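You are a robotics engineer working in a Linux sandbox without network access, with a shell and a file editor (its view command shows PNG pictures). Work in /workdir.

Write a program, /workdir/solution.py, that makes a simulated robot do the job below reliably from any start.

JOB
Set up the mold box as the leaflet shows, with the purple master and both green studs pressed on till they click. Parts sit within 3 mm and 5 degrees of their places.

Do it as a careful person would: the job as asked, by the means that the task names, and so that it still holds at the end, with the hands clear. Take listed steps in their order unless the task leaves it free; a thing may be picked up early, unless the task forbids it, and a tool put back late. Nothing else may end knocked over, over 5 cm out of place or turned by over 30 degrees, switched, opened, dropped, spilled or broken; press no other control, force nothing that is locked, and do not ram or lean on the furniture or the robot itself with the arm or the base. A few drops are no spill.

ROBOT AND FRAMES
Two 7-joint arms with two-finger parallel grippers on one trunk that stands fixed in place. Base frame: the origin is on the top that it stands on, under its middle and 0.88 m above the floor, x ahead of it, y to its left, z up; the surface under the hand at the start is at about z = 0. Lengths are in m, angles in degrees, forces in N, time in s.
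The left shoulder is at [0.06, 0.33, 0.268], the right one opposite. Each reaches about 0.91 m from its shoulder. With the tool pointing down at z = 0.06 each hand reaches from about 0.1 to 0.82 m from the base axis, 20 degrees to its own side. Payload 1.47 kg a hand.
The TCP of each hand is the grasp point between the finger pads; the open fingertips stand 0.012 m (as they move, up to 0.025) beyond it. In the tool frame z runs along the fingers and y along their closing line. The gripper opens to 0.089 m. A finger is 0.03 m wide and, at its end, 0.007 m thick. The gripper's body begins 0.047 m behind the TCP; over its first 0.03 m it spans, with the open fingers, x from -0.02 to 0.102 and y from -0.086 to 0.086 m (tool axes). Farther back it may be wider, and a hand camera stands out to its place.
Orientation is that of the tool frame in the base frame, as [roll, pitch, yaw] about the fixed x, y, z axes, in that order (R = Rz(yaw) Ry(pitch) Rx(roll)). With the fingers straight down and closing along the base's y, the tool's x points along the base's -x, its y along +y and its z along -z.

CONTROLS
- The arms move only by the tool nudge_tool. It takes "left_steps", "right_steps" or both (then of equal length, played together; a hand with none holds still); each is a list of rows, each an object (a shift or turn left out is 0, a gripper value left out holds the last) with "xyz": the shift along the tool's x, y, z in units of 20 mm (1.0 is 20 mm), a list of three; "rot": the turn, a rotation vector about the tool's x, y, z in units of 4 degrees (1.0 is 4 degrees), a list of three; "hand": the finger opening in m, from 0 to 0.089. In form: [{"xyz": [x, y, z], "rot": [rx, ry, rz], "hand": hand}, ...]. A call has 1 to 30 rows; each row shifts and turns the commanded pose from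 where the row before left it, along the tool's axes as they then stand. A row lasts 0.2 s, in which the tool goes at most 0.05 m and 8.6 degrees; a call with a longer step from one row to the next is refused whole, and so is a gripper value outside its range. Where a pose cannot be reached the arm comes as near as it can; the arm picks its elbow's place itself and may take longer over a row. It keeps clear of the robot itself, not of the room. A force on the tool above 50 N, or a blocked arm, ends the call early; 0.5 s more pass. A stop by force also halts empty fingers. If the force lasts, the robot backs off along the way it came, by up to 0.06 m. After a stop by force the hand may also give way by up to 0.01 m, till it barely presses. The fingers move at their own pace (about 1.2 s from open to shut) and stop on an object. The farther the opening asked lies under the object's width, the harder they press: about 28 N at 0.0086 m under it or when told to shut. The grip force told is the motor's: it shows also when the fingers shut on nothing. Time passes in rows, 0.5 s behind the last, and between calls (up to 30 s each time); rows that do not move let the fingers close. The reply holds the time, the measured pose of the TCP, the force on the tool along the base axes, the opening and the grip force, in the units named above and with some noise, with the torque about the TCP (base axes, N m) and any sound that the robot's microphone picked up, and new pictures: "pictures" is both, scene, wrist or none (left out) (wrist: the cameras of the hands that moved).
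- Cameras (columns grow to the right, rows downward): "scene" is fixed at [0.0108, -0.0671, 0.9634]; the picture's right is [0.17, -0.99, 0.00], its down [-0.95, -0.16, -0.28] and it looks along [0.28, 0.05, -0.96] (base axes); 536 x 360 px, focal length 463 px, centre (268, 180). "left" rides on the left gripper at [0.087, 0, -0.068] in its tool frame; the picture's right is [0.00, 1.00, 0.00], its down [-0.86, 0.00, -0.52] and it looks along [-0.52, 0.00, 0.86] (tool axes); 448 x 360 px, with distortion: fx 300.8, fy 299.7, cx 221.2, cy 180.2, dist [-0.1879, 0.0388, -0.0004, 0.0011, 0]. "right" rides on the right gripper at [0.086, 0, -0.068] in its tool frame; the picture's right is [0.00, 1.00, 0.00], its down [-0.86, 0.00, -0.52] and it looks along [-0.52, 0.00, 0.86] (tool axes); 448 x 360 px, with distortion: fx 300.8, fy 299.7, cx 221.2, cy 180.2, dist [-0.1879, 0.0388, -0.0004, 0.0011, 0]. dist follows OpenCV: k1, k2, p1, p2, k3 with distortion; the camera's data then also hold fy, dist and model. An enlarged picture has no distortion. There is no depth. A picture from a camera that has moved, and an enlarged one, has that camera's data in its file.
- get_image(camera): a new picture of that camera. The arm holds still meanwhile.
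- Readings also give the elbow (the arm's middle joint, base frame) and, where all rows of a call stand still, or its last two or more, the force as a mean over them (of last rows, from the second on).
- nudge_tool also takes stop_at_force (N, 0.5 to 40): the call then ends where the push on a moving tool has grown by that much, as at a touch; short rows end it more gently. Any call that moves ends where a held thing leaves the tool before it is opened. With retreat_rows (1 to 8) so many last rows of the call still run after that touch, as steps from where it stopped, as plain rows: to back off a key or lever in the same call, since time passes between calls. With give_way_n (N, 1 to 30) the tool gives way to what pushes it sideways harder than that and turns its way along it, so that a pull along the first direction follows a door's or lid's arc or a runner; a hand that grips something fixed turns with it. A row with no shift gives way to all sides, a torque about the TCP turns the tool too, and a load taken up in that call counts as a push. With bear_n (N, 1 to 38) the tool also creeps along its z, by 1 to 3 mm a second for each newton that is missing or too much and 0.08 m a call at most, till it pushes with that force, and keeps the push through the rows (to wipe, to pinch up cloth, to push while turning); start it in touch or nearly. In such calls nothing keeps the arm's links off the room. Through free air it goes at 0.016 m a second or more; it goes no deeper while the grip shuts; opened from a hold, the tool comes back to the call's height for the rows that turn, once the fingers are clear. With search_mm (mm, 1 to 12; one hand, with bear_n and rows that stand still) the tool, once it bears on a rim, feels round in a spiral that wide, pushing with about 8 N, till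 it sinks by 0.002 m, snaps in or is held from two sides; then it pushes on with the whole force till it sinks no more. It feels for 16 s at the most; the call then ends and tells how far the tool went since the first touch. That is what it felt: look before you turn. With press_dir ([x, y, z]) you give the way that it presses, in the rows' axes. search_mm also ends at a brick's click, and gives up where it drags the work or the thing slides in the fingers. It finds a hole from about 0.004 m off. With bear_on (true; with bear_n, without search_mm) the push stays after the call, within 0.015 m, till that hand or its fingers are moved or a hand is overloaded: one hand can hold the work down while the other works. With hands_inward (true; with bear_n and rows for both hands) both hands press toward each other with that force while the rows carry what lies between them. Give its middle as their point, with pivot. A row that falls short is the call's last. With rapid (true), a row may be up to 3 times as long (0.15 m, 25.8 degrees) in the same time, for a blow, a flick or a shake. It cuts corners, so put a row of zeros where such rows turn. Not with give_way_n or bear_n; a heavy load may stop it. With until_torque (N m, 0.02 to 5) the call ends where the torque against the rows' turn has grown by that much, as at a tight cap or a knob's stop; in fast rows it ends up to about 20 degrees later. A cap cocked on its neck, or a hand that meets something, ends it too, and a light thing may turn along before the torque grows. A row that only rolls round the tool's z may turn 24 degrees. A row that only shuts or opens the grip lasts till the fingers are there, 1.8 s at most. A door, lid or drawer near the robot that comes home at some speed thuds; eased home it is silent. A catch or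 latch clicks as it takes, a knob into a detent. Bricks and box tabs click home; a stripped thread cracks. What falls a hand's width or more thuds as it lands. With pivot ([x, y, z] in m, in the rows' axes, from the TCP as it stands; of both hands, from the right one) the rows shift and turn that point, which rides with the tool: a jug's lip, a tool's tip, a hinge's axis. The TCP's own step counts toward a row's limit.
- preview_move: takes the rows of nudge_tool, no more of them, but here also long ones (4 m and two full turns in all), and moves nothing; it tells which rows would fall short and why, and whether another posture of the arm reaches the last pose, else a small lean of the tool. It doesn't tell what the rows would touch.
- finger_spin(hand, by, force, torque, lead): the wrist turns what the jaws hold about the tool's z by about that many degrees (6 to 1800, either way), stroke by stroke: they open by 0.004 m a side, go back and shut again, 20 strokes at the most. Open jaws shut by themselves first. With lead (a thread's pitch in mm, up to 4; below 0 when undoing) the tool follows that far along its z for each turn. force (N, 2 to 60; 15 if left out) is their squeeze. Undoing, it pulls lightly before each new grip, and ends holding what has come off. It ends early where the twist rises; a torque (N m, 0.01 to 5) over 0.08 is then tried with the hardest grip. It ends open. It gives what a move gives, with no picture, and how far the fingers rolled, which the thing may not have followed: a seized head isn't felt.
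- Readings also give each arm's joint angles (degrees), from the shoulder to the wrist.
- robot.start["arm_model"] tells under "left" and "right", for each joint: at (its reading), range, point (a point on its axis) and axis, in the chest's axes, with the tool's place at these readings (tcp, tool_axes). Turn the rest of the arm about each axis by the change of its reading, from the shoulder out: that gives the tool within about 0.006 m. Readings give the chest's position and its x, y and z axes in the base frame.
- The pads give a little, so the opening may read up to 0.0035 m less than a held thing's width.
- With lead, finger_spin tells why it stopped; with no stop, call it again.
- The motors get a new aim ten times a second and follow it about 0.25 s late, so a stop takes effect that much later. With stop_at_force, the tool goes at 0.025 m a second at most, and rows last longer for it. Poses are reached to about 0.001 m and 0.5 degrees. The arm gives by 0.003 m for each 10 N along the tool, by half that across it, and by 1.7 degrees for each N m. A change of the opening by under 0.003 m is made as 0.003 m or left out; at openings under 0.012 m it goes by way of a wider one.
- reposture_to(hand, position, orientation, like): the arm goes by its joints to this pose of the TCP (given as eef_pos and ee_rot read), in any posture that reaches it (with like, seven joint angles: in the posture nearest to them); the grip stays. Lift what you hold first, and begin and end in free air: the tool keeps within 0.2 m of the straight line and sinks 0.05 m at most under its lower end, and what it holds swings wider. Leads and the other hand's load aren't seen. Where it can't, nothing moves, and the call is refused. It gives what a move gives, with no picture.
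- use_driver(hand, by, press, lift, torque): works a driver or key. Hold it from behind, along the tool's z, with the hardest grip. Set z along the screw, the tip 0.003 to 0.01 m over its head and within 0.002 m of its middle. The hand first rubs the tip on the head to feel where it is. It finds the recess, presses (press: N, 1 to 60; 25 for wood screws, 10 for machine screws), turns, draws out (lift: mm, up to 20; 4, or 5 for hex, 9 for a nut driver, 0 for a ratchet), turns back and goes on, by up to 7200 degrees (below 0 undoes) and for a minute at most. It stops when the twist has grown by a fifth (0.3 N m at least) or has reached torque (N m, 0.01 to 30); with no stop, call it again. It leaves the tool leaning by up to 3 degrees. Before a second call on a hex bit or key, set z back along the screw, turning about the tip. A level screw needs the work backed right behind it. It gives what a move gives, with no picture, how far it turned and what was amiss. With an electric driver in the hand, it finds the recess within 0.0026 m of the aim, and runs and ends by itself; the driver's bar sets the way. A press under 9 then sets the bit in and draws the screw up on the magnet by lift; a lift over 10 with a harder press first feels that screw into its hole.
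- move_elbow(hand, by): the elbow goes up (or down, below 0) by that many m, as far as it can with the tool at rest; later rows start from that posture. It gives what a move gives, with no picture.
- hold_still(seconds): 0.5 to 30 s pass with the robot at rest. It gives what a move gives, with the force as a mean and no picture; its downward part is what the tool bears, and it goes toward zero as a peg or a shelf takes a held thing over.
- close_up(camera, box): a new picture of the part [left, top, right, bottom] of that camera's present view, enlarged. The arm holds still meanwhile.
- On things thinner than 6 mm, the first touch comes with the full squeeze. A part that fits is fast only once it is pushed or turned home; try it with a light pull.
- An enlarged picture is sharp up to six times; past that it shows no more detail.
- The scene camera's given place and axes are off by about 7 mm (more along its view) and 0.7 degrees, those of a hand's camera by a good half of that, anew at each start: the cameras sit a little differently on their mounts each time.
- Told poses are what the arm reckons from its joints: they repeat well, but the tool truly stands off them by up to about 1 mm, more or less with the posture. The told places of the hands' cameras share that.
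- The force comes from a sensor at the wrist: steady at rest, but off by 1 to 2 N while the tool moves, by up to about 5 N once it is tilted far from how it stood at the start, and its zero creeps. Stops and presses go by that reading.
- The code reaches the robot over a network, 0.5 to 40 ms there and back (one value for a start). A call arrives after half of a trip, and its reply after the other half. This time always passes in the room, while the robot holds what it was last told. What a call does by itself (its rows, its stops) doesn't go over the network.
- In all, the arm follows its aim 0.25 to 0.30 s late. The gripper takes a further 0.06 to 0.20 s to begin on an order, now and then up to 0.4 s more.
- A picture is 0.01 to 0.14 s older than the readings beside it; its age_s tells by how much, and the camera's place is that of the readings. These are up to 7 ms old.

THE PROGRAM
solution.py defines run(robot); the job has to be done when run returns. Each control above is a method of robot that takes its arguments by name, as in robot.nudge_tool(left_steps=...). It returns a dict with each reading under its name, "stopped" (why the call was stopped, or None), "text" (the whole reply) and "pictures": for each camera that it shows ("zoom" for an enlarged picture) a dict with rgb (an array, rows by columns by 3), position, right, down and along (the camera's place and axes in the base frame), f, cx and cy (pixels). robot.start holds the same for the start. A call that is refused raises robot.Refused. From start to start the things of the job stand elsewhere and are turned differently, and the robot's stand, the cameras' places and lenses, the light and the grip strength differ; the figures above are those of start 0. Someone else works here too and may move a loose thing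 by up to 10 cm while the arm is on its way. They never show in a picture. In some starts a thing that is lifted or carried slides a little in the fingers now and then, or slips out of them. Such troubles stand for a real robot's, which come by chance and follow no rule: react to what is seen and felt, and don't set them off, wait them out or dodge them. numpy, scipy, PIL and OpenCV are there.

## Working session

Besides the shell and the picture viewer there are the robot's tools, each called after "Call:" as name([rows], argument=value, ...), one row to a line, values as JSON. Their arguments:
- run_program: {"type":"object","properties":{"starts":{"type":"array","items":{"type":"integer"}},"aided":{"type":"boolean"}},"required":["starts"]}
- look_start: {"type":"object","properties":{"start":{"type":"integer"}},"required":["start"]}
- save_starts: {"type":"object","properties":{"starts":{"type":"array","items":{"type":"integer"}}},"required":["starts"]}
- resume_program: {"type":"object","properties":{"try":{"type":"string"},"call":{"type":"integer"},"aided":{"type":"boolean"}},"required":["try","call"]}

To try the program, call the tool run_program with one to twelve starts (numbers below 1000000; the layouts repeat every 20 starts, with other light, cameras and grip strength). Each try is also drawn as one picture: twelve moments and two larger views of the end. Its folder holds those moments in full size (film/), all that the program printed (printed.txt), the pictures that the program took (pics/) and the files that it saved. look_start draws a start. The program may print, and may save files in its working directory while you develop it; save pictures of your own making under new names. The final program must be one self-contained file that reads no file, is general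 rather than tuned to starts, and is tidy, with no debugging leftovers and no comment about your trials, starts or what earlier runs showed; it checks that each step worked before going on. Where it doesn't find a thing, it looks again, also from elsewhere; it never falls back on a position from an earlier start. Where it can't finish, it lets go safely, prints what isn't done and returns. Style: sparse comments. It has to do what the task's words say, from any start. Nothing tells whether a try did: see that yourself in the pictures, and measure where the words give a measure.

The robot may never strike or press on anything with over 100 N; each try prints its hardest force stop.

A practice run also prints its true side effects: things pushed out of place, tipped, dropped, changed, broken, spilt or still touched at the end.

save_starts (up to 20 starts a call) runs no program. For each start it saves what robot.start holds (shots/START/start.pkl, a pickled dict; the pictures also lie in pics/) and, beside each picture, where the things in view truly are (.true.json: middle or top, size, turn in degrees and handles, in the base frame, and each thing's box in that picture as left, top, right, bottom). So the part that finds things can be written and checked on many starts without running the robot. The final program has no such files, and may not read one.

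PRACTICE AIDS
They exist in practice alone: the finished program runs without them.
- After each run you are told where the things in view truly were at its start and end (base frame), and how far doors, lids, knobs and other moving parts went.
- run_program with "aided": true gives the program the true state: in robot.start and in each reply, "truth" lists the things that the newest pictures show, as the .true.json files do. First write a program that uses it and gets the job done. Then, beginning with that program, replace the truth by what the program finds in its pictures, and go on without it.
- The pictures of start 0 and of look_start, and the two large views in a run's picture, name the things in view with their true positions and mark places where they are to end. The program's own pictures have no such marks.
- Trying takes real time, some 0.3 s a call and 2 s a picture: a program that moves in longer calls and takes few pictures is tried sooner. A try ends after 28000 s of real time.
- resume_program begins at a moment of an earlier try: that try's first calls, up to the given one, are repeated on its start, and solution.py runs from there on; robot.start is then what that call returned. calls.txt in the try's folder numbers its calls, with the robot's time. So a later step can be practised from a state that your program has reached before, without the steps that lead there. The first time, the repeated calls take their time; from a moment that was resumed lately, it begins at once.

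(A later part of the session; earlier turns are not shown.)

```bash
cd /workdir; ls; ls dev runs v | head -100; cat dev/kin0.py dev/lib0.py dev/exp_common.py dev/cal1.py
```

```text
dev
pics
runs
shots
solution.py
start0
v
dev:
cal1.pkl
cal1.py
exp_common.py
fk.py
kin0.py
lib0.py
mont.py
rect.py
t1.py
t2.py
t3.py

runs:
002_start14
003_start0
004_start0
005_start0
006_start0
007_start0

v:
a.png
b.png
c.png
sc0.png
sc1.png
def spin(axis, ang):
    x, y, z = np.moveaxis(axis, -1, 0); o = np.zeros_like(x)
    K = np.stack([o, -z, y, z, o, -x, -y, x, o], -1).reshape(axis.shape[:-1] + (3, 3))
    s, c = np.sin(ang)[..., None, None], np.cos(ang)[..., None, None]
    return np.eye(3) + s * K + (1 - c) * (K @ K)
class Chain:
    def __init__(s, m, chest):
        s.at = np.radians(m['at']); s.lo, s.hi = np.radians(m['range']).T
        s.pt = np.array(m['point']) + chest; s.ax = np.array(m['axis']); s.ax /= np.linalg.norm(s.ax, axis=1)[:, None]
        s.tcp = np.array(m['tcp']) + chest; u, _, v = np.linalg.svd(np.array(m['tool_axes']).T); s.R = u @ v
    def fk(s, q):
        q = np.atleast_2d(q); n = len(q)
        R = np.tile(np.eye(3), (n, 1, 1)); t = np.zeros((n, 3)); P = np.empty((n, 7, 3)); A = np.empty((n, 7, 3))
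        for i in range(7):
            P[:, i] = R @ s.pt[i] + t; A[:, i] = R @ s.ax[i]
            R = R @ spin(s.ax[i][None], q[:, i] - s.at[i]); t = P[:, i] - R @ s.pt[i]
        return P, A, R @ s.tcp + t, R @ s.R
    def ik(s, q, p, R, n=30):
        q = np.array(np.atleast_2d(q))
        for _ in range(n):
            P, A, t, Rt = s.fk(q)
            e = np.hstack([p - t, 0.2 * Rot.from_matrix(R @ Rt.transpose(0, 2, 1)).as_rotvec()])
            J = np.concatenate([np.cross(A, t[:, None] - P), 0.2 * A], 2)
            d = (J @ np.linalg.solve(J.transpose(0, 2, 1) @ J + 1e-4 * np.eye(6), e[..., None]))[..., 0]
            q += d / np.maximum(1, np.abs(d).max(1, keepdims=True) / 0.5)
        q = (q + np.pi) % (2 * np.pi) - np.pi; q[:, 3] = (q[:, 3] + 1) % (2*np.pi) - 1
        ok = (np.linalg.norm(e, axis=1) < 5e-4) & (q > s.lo).all(1) & (q < s.hi).all(1)
        return q, ok
def tool(head, th=0): return Rz(head+180) @ Ry(th) @ DOWN
import numpy as np, cv2, math, pickle
from scipy.spatial.transform import Rotation as Rot

def rotm(rpy): return Rot.from_euler('xyz', rpy, degrees=True).as_matrix()
def Rz(a): return Rot.from_euler('z', a, degrees=True).as_matrix()
def Ry(a): return Rot.from_euler('y', a, degrees=True).as_matrix()
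def Rx(a): return Rot.from_euler('x', a, degrees=True).as_matrix()
DOWN = np.diag([-1., 1., -1.])

class Bot:
    def __init__(s, robot):
        s.r = robot; s.last = robot.start
    def pose(s, h):
        return np.array(s.last[h+'_eef_pos']), rotm(s.last[h+'_ee_rot'])
    def rows(s, p0, R0, p1, R1, step=0.04, ang=8.0, hand=None):
        rv = Rot.from_matrix(R0.T @ R1).as_rotvec(degrees=True)
        n = max(1, math.ceil(np.linalg.norm(p1-p0)/step), math.ceil(np.linalg.norm(rv)/ang))
        out = []; R = R0
        for i in range(n):
            row = dict(xyz=list(map(float, R.T @ (p1-p0)/n/0.02)), rot=list(map(float, rv/n/4)))
            if hand is not None: row['hand'] = hand
            out.append(row); R = R @ Rot.from_rotvec(rv/n, degrees=True).as_matrix()
        return out
    def go(s, h, p, R=None, step=0.04, ang=8.0, hand=None, **kw):
        p0, R0 = s.pose(h)
        if R is None: R = R0
        rows = s.rows(p0, R0, np.array(p, float), R, step, ang, hand)
        for i in range(0, len(rows), 30):
            s.last = s.r.nudge_tool(**{h+'_steps': rows[i:i+30]}, **kw)
            if s.last['stopped']: break
        p1, R1 = s.pose(h)
        print('go', h, np.round(p,4), 'err', np.round((p1-p)*1000,1), 'ang %.1f' % np.degrees(Rot.from_matrix(R1.T@R).magnitude()), 'F', s.last[h+'_force'], 'w', s.last[h+'_grip_width'], s.last['stopped'], s.last[h+'_joint angles'])
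        return s.last
    def grip(s, h, w):
        s.last = s.r.nudge_tool(**{h+'_steps': [dict(hand=w)]})
        print('grip', w, s.last[h+'_grip_width'], s.last[h+'_gripper_force'])
def short(r, h='right'):
    return ' '.join(str(r[k]) for k in (h+'_eef_pos', h+'_force', h+'_moment', h+'_grip_width'))
def extra(r):
    return [l[:150] for l in r['text'].split('\n') if not l.startswith(('left','right','chest','clock','truth'))]
def truth(b, names=('master','stud','wall','base')):
    r = b.r.get_image(camera='scene')
    r2 = b.r.get_image(camera='right')
    seen = {(t['name'], tuple(t['centre'])): t for t in r.get('truth', []) + r2.get('truth', [])}
    print('   TRUTH', [(t['name'][-6:], t['centre'], t['yaw'], t['tilt']) for t in seen.values() if any(n in t['name'] for n in names)])
rng = np.random.default_rng(0)
def jump(b, h, p, R):
    c = Chain(b.r.start['arm_model'][h], np.array([0,0,0.268])) if not hasattr(b,'ch') else b.ch[h]
    q0 = np.radians(b.last[h+'_joint angles'])
    q, ok = c.ik(np.vstack([q0, rng.uniform(c.lo, c.hi, (300,7))]), np.array(p), R); q = q[ok]
    P, A, _, _ = c.fk(q); m = np.degrees(np.minimum(q-c.lo, c.hi-q).min(1))
    sc = P[:,3,2] + P[:,4,2] + np.minimum(m, 20)*0.01 - 0.05*np.linalg.norm(q-q0, axis=1); q1 = q[np.argmax(sc)]
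    t0 = b.last['clock']
    b.last = b.r.reposture_to(hand=h, position=list(map(float,p)), orientation=list(map(float,Rot.from_matrix(R).as_euler('xyz', degrees=True))), like=list(map(float,np.degrees(q1))))
    print('jump', np.degrees(q0).round(), np.degrees(q1).round(1), b.last[h+'_joint angles'], 'err', np.round((b.pose(h)[0]-p)*1000,1), '%.1fs' % (b.last['clock']-t0), extra(b.last))
def press(b, n, dz=0.0012, stop=40):
    for i in range(n):
        R = b.pose('right')[1]
        b.last = b.r.nudge_tool(right_steps=[dict(xyz=list(map(float, R.T@[0,0,-dz]/0.02)))])
        print('  ', short(b.last), extra(b.last))
        if abs(b.last['right_force'][2]) > stop: break
def settle(b, h, p, R):
    b.last = b.r.nudge_tool(**{h+'_steps': [dict(xyz=[0,0,-0.06])]})
    p0, R0 = b.pose(h)
    b.go(h, np.array(p)+[0,0,0.0012], R)
    b.last = b.r.nudge_tool(**{h+'_steps': [dict(xyz=[0,0,0.06])]})
def down(b, dz, f, n=20):
    R = b.pose('right')[1]
    b.last = b.r.nudge_tool(right_steps=[dict(xyz=list(map(float, R.T@[0,0,-dz/n]/0.02)))]*n, stop_at_force=f)
    print('  down', short(b.last), [e[:40] for e in extra(b.last)])
import pickle, numpy as np, cv2, sys
from scipy.optimize import least_squares
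from scipy.spatial.transform import Rotation as Rot
sys.path.insert(0,'dev'); from lib0 import *
np.set_printoptions(precision=4,suppress=True,linewidth=150)
log=pickle.load(open('runs/004_start0/log.pkl','rb'))
def K(p): return np.array([[p['f'],0,p['cx']],[0,p.get('fy',p['f']),p['cy']],[0,0,1]])
def Rc(p):
    M=np.array([p['right'],p['down'],p['along']]).T
    u,_,v=np.linalg.svd(M); return u@v
def proj(p,X,d=np.zeros(6)):
    R=Rc(p); c=p['position']+R@d[:3]; R=R@Rot.from_rotvec(d[3:]).as_matrix()
    Y=(np.atleast_2d(X)-c)@R
    return cv2.projectPoints(Y,np.zeros(3),np.zeros(3),K(p),p.get('dist',np.zeros(5)))[0][:,0]
def dots(b,z,r):
    return np.array([[b[0]+r*np.cos(b[2]+k*np.pi/2),b[1]+r*np.sin(b[2]+k*np.pi/2),z] for k in range(4)])
if __name__=='__main__':
  obs=[]
  for r in log[:12]:
    p=r['pictures'].get('right') or r['pictures']['zoom']
    im=p['rgb'].astype(np.float32)
    if 'right_eef_pos' in r:
        Rt=rotm(r['right_ee_rot']); print('cam in tool',Rt.T@(p['position']-r['right_eef_pos']), (Rt.T@Rc(p))[:,2])
    g=proj(p,dots([0.288,0.028,np.radians(-2)],0.027,0.055))
    for k,(u,v) in enumerate(g):
        w=int(p['f']*0.013/0.2)
        u0,v0=int(u)-w,int(v)-w
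        if u0<0 or v0<0 or u0+2*w>=im.shape[1] or v0+2*w>=im.shape[0]: continue
        s=im[v0:v0+2*w,u0:u0+2*w]; c=(s[...,2]-s[...,0])*(1 if k%2==0 else -1)
        lo=np.median(c); hi=np.percentile(c,99); a=np.clip(((c-lo)/(hi-lo)-0.25)/0.5,0,1)
        n,l,st,ce=cv2.connectedComponentsWithStats((a>0).astype(np.uint8))
        j=1+np.argmin(np.hypot(ce[1:,0]-w,ce[1:,1]-w)+1000*(st[1:,4]<30)); a=a*(l==j)
        yy,xx=np.mgrid[:2*w,:2*w]
        obs.append((p,k,np.array([u0+(a*xx).sum()/a.sum(),v0+(a*yy).sum()/a.sum()]),a.sum()))
  for off in (0,0.5):
    def res(x):
        D=dots(x[6:9],x[9],x[10])
        return np.concatenate([(proj(p,D[k],x[:6])[0]-uv-off)*300/p['f'] for p,k,uv,a in obs])
    s=least_squares(res,[0,0,0,0,0,0,0.288,0.028,-0.03,0.027,0.055],x_scale=1e-3,loss='soft_l1')
    print(off,s.x,np.degrees(s.x[3:6]),np.degrees(s.x[8]),np.sqrt(np.mean(s.fun**2)))
  print(s.fun.reshape(-1,2).round(2).tolist())
  pickle.dump(s.x,open('dev/cal1.pkl','wb'))
```

```bash
cd /workdir; cat solution.py | tail -150; cat shots/0/pics/000_scene.true.json | head -120; ls shots/0/pics
```

```text
import numpy as np, cv2, math, pickle
from scipy.spatial.transform import Rotation as Rot

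def rotm(rpy): return Rot.from_euler('xyz', rpy, degrees=True).as_matrix()
def Rz(a): return Rot.from_euler('z', a, degrees=True).as_matrix()
def Ry(a): return Rot.from_euler('y', a, degrees=True).as_matrix()
def Rx(a): return Rot.from_euler('x', a, degrees=True).as_matrix()
DOWN = np.diag([-1., 1., -1.])

class Bot:
    def __init__(s, robot):
        s.r = robot; s.last = robot.start
    def pose(s, h):
        return np.array(s.last[h+'_eef_pos']), rotm(s.last[h+'_ee_rot'])
    def rows(s, p0, R0, p1, R1, step=0.04, ang=8.0, hand=None):
        rv = Rot.from_matrix(R0.T @ R1).as_rotvec(degrees=True)
        n = max(1, math.ceil(np.linalg.norm(p1-p0)/step), math.ceil(np.linalg.norm(rv)/ang))
        out = []; R = R0
        for i in range(n):
            row = dict(xyz=list(map(float, R.T @ (p1-p0)/n/0.02)), rot=list(map(float, rv/n/4)))
            if hand is not None: row['hand'] = hand
            out.append(row); R = R @ Rot.from_rotvec(rv/n, degrees=True).as_matrix()
        return out
    def go(s, h, p, R=None, step=0.04, ang=8.0, hand=None, **kw):
        p0, R0 = s.pose(h)
        if R is None: R = R0
        rows = s.rows(p0, R0, np.array(p, float), R, step, ang, hand)
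        for i in range(0, len(rows), 30):
            s.last = s.r.nudge_tool(**{h+'_steps': rows[i:i+30]}, **kw)
            if s.last['stopped']: break
        p1, R1 = s.pose(h)
        print('go', h, np.round(p,4), 'err', np.round((p1-p)*1000,1), 'ang %.1f' % np.degrees(Rot.from_matrix(R1.T@R).magnitude()), 'F', s.last[h+'_force'], 'w', s.last[h+'_grip_width'], s.last['stopped'], s.last[h+'_joint angles'])
        return s.last
    def grip(s, h, w):
        s.last = s.r.nudge_tool(**{h+'_steps': [dict(hand=w)]})
        print('grip', w, s.last[h+'_grip_width'], s.last[h+'_gripper_force'])
def spin(axis, ang):
    x, y, z = np.moveaxis(axis, -1, 0); o = np.zeros_like(x)
    K = np.stack([o, -z, y, z, o, -x, -y, x, o], -1).reshape(axis.shape[:-1] + (3, 3))
    s, c = np.sin(ang)[..., None, None], np.cos(ang)[..., None, None]
    return np.eye(3) + s * K + (1 - c) * (K @ K)
class Chain:
    def __init__(s, m, chest):
        s.at = np.radians(m['at']); s.lo, s.hi = np.radians(m['range']).T
        s.pt = np.array(m['point']) + chest; s.ax = np.array(m['axis']); s.ax /= np.linalg.norm(s.ax, axis=1)[:, None]
        s.tcp = np.array(m['tcp']) + chest; u, _, v = np.linalg.svd(np.array(m['tool_axes']).T); s.R = u @ v
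    def fk(s, q):
        q = np.atleast_2d(q); n = len(q)
        R = np.tile(np.eye(3), (n, 1, 1)); t = np.zeros((n, 3)); P = np.empty((n, 7, 3)); A = np.empty((n, 7, 3))
        for i in range(7):
            P[:, i] = R @ s.pt[i] + t; A[:, i] = R @ s.ax[i]
            R = R @ spin(s.ax[i][None], q[:, i] - s.at[i]); t = P[:, i] - R @ s.pt[i]
        return P, A, R @ s.tcp + t, R @ s.R
    def ik(s, q, p, R, n=30):
        q = np.array(np.atleast_2d(q))
        for _ in range(n):
            P, A, t, Rt = s.fk(q)
            e = np.hstack([p - t, 0.2 * Rot.from_matrix(R @ Rt.transpose(0, 2, 1)).as_rotvec()])
            J = np.concatenate([np.cross(A, t[:, None] - P), 0.2 * A], 2)
            d = (J @ np.linalg.solve(J.transpose(0, 2, 1) @ J + 1e-4 * np.eye(6), e[..., None]))[..., 0]
            q += d / np.maximum(1, np.abs(d).max(1, keepdims=True) / 0.5)
        q = (q + np.pi) % (2 * np.pi) - np.pi; q[:, 3] = (q[:, 3] + 1) % (2*np.pi) - 1
        ok = (np.linalg.norm(e, axis=1) < 5e-4) & (q > s.lo).all(1) & (q < s.hi).all(1)
        return q, ok
def tool(head, th=0): return Rz(head+180) @ Ry(th) @ DOWN
def short(r, h='right'):
    return ' '.join(str(r[k]) for k in (h+'_eef_pos', h+'_force', h+'_moment', h+'_grip_width'))
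def extra(r):
    return [l[:150] for l in r['text'].split('\n') if not l.startswith(('left','right','chest','clock','truth'))]
def truth(b, names=('master','stud','wall','base')):
    r = b.r.get_image(camera='scene')
    r2 = b.r.get_image(camera='right')
    seen = {(t['name'], tuple(t['centre'])): t for t in r.get('truth', []) + r2.get('truth', [])}
    print('   TRUTH', [(t['name'][-6:], t['centre'], t['yaw'], t['tilt']) for t in seen.values() if any(n in t['name'] for n in names)])
rng = np.random.default_rng(0)
def jump(b, h, p, R):
    c = Chain(b.r.start['arm_model'][h], np.array([0,0,0.268])) if not hasattr(b,'ch') else b.ch[h]
    q0 = np.radians(b.last[h+'_joint angles'])
    q, ok = c.ik(np.vstack([q0, rng.uniform(c.lo, c.hi, (300,7))]), np.array(p), R); q = q[ok]
    P, A, _, _ = c.fk(q); m = np.degrees(np.minimum(q-c.lo, c.hi-q).min(1))
    sc = P[:,3,2] + P[:,4,2] + np.minimum(m, 20)*0.01 - 0.05*np.linalg.norm(q-q0, axis=1); q1 = q[np.argmax(sc)]
    t0 = b.last['clock']
    b.last = b.r.reposture_to(hand=h, position=list(map(float,p)), orientation=list(map(float,Rot.from_matrix(R).as_euler('xyz', degrees=True))), like=list(map(float,np.degrees(q1))))
    print('jump', np.degrees(q0).round(), np.degrees(q1).round(1), b.last[h+'_joint angles'], 'err', np.round((b.pose(h)[0]-p)*1000,1), '%.1fs' % (b.last['clock']-t0), extra(b.last))
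def press(b, n, dz=0.0012, stop=40):
    for i in range(n):
        R = b.pose('right')[1]
        b.last = b.r.nudge_tool(right_steps=[dict(xyz=list(map(float, R.T@[0,0,-dz]/0.02)))])
        print('  ', short(b.last), extra(b.last))
        if abs(b.last['right_force'][2]) > stop: break
def settle(b, h, p, R):
    b.last = b.r.nudge_tool(**{h+'_steps': [dict(xyz=[0,0,-0.06])]})
    p0, R0 = b.pose(h)
    b.go(h, np.array(p)+[0,0,0.0012], R)
    b.last = b.r.nudge_tool(**{h+'_steps': [dict(xyz=[0,0,0.06])]})
def down(b, dz, f, n=20):
    R = b.pose('right')[1]
    b.last = b.r.nudge_tool(right_steps=[dict(xyz=list(map(float, R.T@[0,0,-dz/n]/0.02)))]*n, stop_at_force=f)
    print('  down', short(b.last), [e[:40] for e in extra(b.last)])
def run(robot):
    b = Bot(robot); h = 'right'
    b.last = robot.reposture_to(hand='left', position=[0.25,0.33,0.55], orientation=[180,0,180], like=[0,-30,0,110,0,110,-170])
    b.go(h, [0.30,-0.2,0.28], DOWN)
    B = np.array([0.2879,0.028]); a = np.radians(-1.9); u = np.array([np.cos(a),np.sin(a)]); v = np.array([-u[1],u[0]])
    R = tool(90); cmd = np.array([0.25,-0.05,0.16])
    jump(b, h, cmd, R)
    for st, n in [(1.2,1),(1.2,1),(1.2,4),(2.5,1),(2.5,4),(5,1),(5,4),(1.2,1),(-20,2),(1.2,1),(1.2,1),(20,1),(-2,1),(-2,1)]:
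        b.last = robot.nudge_tool(right_steps=[dict(xyz=[0,0,st/20])]*n); cmd = cmd + [0,0,-st*n/1000]
        print(st, n, np.round((b.pose(h)[0]-cmd)*1000,1), b.last['right_ee_rot'])
    b.go(h, [0.179,-0.002,0.08], R, hand=0.06); b.grip(h, 0.06)
    b.go(h, [0.179,-0.002,0.043], R, step=0.005); b.grip(h, 0.0)
    b.go(h, [0.179,-0.002,0.10], R)
    b.go(h, [*B,0.10], R); settle(b, h, [*B,0.073], R)
    down(b, 0.02, 10); b.grip(h, 0.06); b.go(h, [*B,0.095], R); b.grip(h, 0.0); down(b, 0.03, 5); down(b, 0.025, 36); truth(b, ['master','base'])
    b.go(h, [*B,0.12], R)
    R = tool(177); S = np.array([0.21,0.1515]) + 0.005*R[:2,0]
    jump(b, h, [*S,0.12], R); b.grip(h, 0.035)
    b.go(h, [*S,0.06], R); b.go(h, [*S,0.0352], R, step=0.005); b.grip(h, 0.0)
    b.go(h, [*S,0.16], R); truth(b, ['stud']); robot.close_up(camera=h, box=[168,190,280,280])
    R = tool(90, 75); off = R @ [-0.005,0,0.0192]
    jump(b, h, np.array([*B,0.14])-off, R); truth(b, ['stud'])
    b.go(h, np.array([*B,0.075])-off, R, step=0.01); robot.get_image(camera=h)
    down(b, 0.016, 2.5, 16)
    truth(b, ['stud'])
    b.grip(h, 0.03); truth(b, ['stud'])
    b.go(h, b.pose(h)[0]+[0,0,0.08], R)
    d = (u - v)/np.sqrt(2); Pn = B + 0.025*(u-v); R = tool(np.degrees(np.arctan2(d[1], d[0]))+180)
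    off = R @ [0.005,0,0]
    jump(b, h, np.array([*B,0.16])-off, R)
    b.go(h, np.array([*B,0.11])-off, R); robot.close_up(camera=h, box=[168,130,280,220])
    t = robot.get_image(camera=h)['truth']
    S = min((np.array(k['centre']) for k in t if 'stud' in k['name']), key=lambda c: np.linalg.norm(c[:2]-B)); print(S)
    B = [np.array(k['centre'][:2]) for k in t if 'base' in k['name']][0]; Pn = B + 0.025*(u-v)
    settle(b, h, np.array([*S[:2],0.09])-off, R)
    b.go(h, np.array([*S[:2],0.055+0.004+0.025])-off, R, step=0.002); b.grip(h, 0.0)
    b.go(h, np.array([*B,0.095])-off, R); truth(b, ['stud']); robot.close_up(camera=h, box=[168,190,280,280])
    b.go(h, np.array([*Pn,0.095])-off, R); settle(b, h, np.array([*Pn,0.067])-off, R); truth(b, ['stud']); robot.close_up(camera=h, box=[168,160,280,250])
    down(b, 0.02, 10); truth(b, ['stud','base']); down(b, 0.02, 14); truth(b, ['stud','base'])
    b.grip(h, 0.022); b.go(h, np.array([*Pn,0.085])-off); b.grip(h, 0.0); down(b, 0.03, 5); down(b, 0.025, 36); truth(b, ['stud','base'])
    b.go(h, b.pose(h)[0]+[0,0,0.08])
    t = robot.get_image(camera=h)['truth']
    B = [np.array(k['centre'][:2]) for k in t if 'base' in k['name']][0]
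    for W, tgt, hd in (([0.259,0.2245], B+0.04*u, 88.1), ([0.261,0.2845], B-0.04*u, 88.1), ([0.281,-0.166], B-0.04*v, 178.1), ([0.279,-0.226], B+0.04*v, 178.1)):
        R = tool(178.1); jump(b, h, [*W,0.15], R); b.grip(h, 0.03); robot.get_image(camera=h)
        settle(b, h, [*W,0.10], R); robot.get_image(camera=h); b.go(h, [*W,0.068], R, step=0.004); b.grip(h, 0.0); robot.get_image(camera=h)
        b.go(h, [*W,0.15], R); R = tool(hd); jump(b, h, [*tgt,0.15], R); robot.get_image(camera=h)
        settle(b, h, [*tgt,0.095 if hd < 100 else 0.14], R); robot.get_image(camera=h)
        down(b, 0.07, 8, 28); b.grip(h, 0.02); b.go(h, [*tgt,0.16], R); truth(b, ['wall','base'])
    b.go(h, [0.26,0.03,0.2], tool(180, 20), pictures='wrist'); robot.close_up(camera=h, box=[112,90,336,270])
{"time_s": 0.0, "things": [{"name": "grooved base", "centre": [0.288, 0.028, 0.022], "size": [0.132, 0.132, 0.026], "yaw": -92.0, "tilt": 0, "foot_top_z": [0.009, 0.035], "box": [210, 147, 284, 219]}, {"name": "blue wall", "centre": [0.261, 0.284, 0.036], "size": [0.12, 0.006, 0.054], "yaw": -2.0, "tilt": 0, "foot_top_z": [0.009, 0.063], "box": [111, 141, 137, 202]}, {"name": "orange wall", "centre": [0.281, -0.166, 0.036], "size": [0.12, 0.006, 0.054], "yaw": -2.0, "tilt": 0, "foot_top_z": [0.009, 0.063], "box": [332, 167, 347, 229]}, {"name": "blue wall", "centre": [0.259, 0.224, 0.036], "size": [0.12, 0.006, 0.054], "yaw": -2.0, "tilt": 0, "foot_top_z": [0.009, 0.063], "box": [140, 146, 164, 208]}, {"name": "orange wall", "centre": [0.279, -0.226, 0.036], "size": [0.12, 0.006, 0.054], "yaw": -2.0, "tilt": 0, "foot_top_z": [0.009, 0.063], "box": [360, 172, 377, 234]}, {"name": "paperweight master", "centre": [0.179, -0.002, 0.023], "size": [0.038, 0.038, 0.028], "yaw": -149.0, "tilt": 0, "foot_top_z":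 [0.009, 0.037], "box": [243, 224, 262, 244]}, {"name": "locating stud", "centre": [0.21, 0.152, 0.016], "size": [0.014, 0.014, 0.018], "yaw": 177.0, "tilt": 90, "foot_top_z": [0.009, 0.023], "box": [179, 203, 187, 212]}, {"name": "locating stud", "centre": [0.341, -0.079, 0.016], "size": [0.014, 0.014, 0.018], "yaw": -3.0, "tilt": 90, "foot_top_z": [0.009, 0.023], "box": [297, 163, 305, 172]}, {"name": "paint shaker rubber cup", "centre": [0.453, 0.23, 0.082], "moves": "slides", "axis": [0.0, 0.0, -1.0], "now": -0.0, "shut_open": [0.0, 0.004], "box": [153, 72, 179, 96]}, {"name": "paint shaker plug", "centre": [0.673, 0.15, 0.24], "size": [0.036, 0.04, 0.043], "yaw": -90.0, "tilt": 90, "foot_top_z": [0.22, 0.26]}, {"name": "paint shaker", "centre": [0.453, 0.23, 0.035], "size": [0.114, 0.114, 0.07], "yaw": -90.0, "tilt": 0, "foot_top_z": [0.0, 0.07], "box": [147, 70, 200, 125]}, {"name": "paint shaker cord", "centre": [0.627, 0.167, 0.062], "corners": [[0.664, 0.139, 0.059], [0.665, 0.144, 0.124], [0.513, 0.23, 0.012], [0.513, 0.23, 0.012]], "top_z": 0.21, "box": [185, 49, 202, 75]}, {"name": "mold box leaflet", "centre": [0.495, -0.06, 0.133], "size": [0.42, 0.193, 0.265], "yaw": -90.0, "tilt": 0, "foot_top_z": [0.0, 0.265], "box": [202, 0, 418, 158]}, {"name": "resin stirrer head", "centre": [0.396, 0.45, 0.299], "handles": [[0.353, 0.45, 0.357]], "moves": "slides", "axis": [0.0, 0.0, -1.0], "now": 0.0, "shut_open": [0.0, 0.11], "box": [0, 0, 36, 76]}, {"name": "ultraviolet lamp", "centre": [0.418, -0.42, 0.048], "size": [0.224, 0.184, 0.095], "yaw": -90.0, "tilt": 0, "foot_top_z": [0.0, 0.095], "box": [407, 100, 533, 209]}, {"name": "resin stirrer paddle", "centre": [0.348, 0.45, 0.184], "moves": "turns", "axis": [0.0, 0.0, 1.0], "pivot": [0.348, 0.45, 0.2], "now": 0.0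, "shut_open": [0.0, 360.0], "box": [10, 71, 45, 101]}]}000_left.json
000_left.png
000_left.true.json
000_right.json
000_right.png
000_right.true.json
000_scene.json
000_scene.png
000_scene.true.json
```

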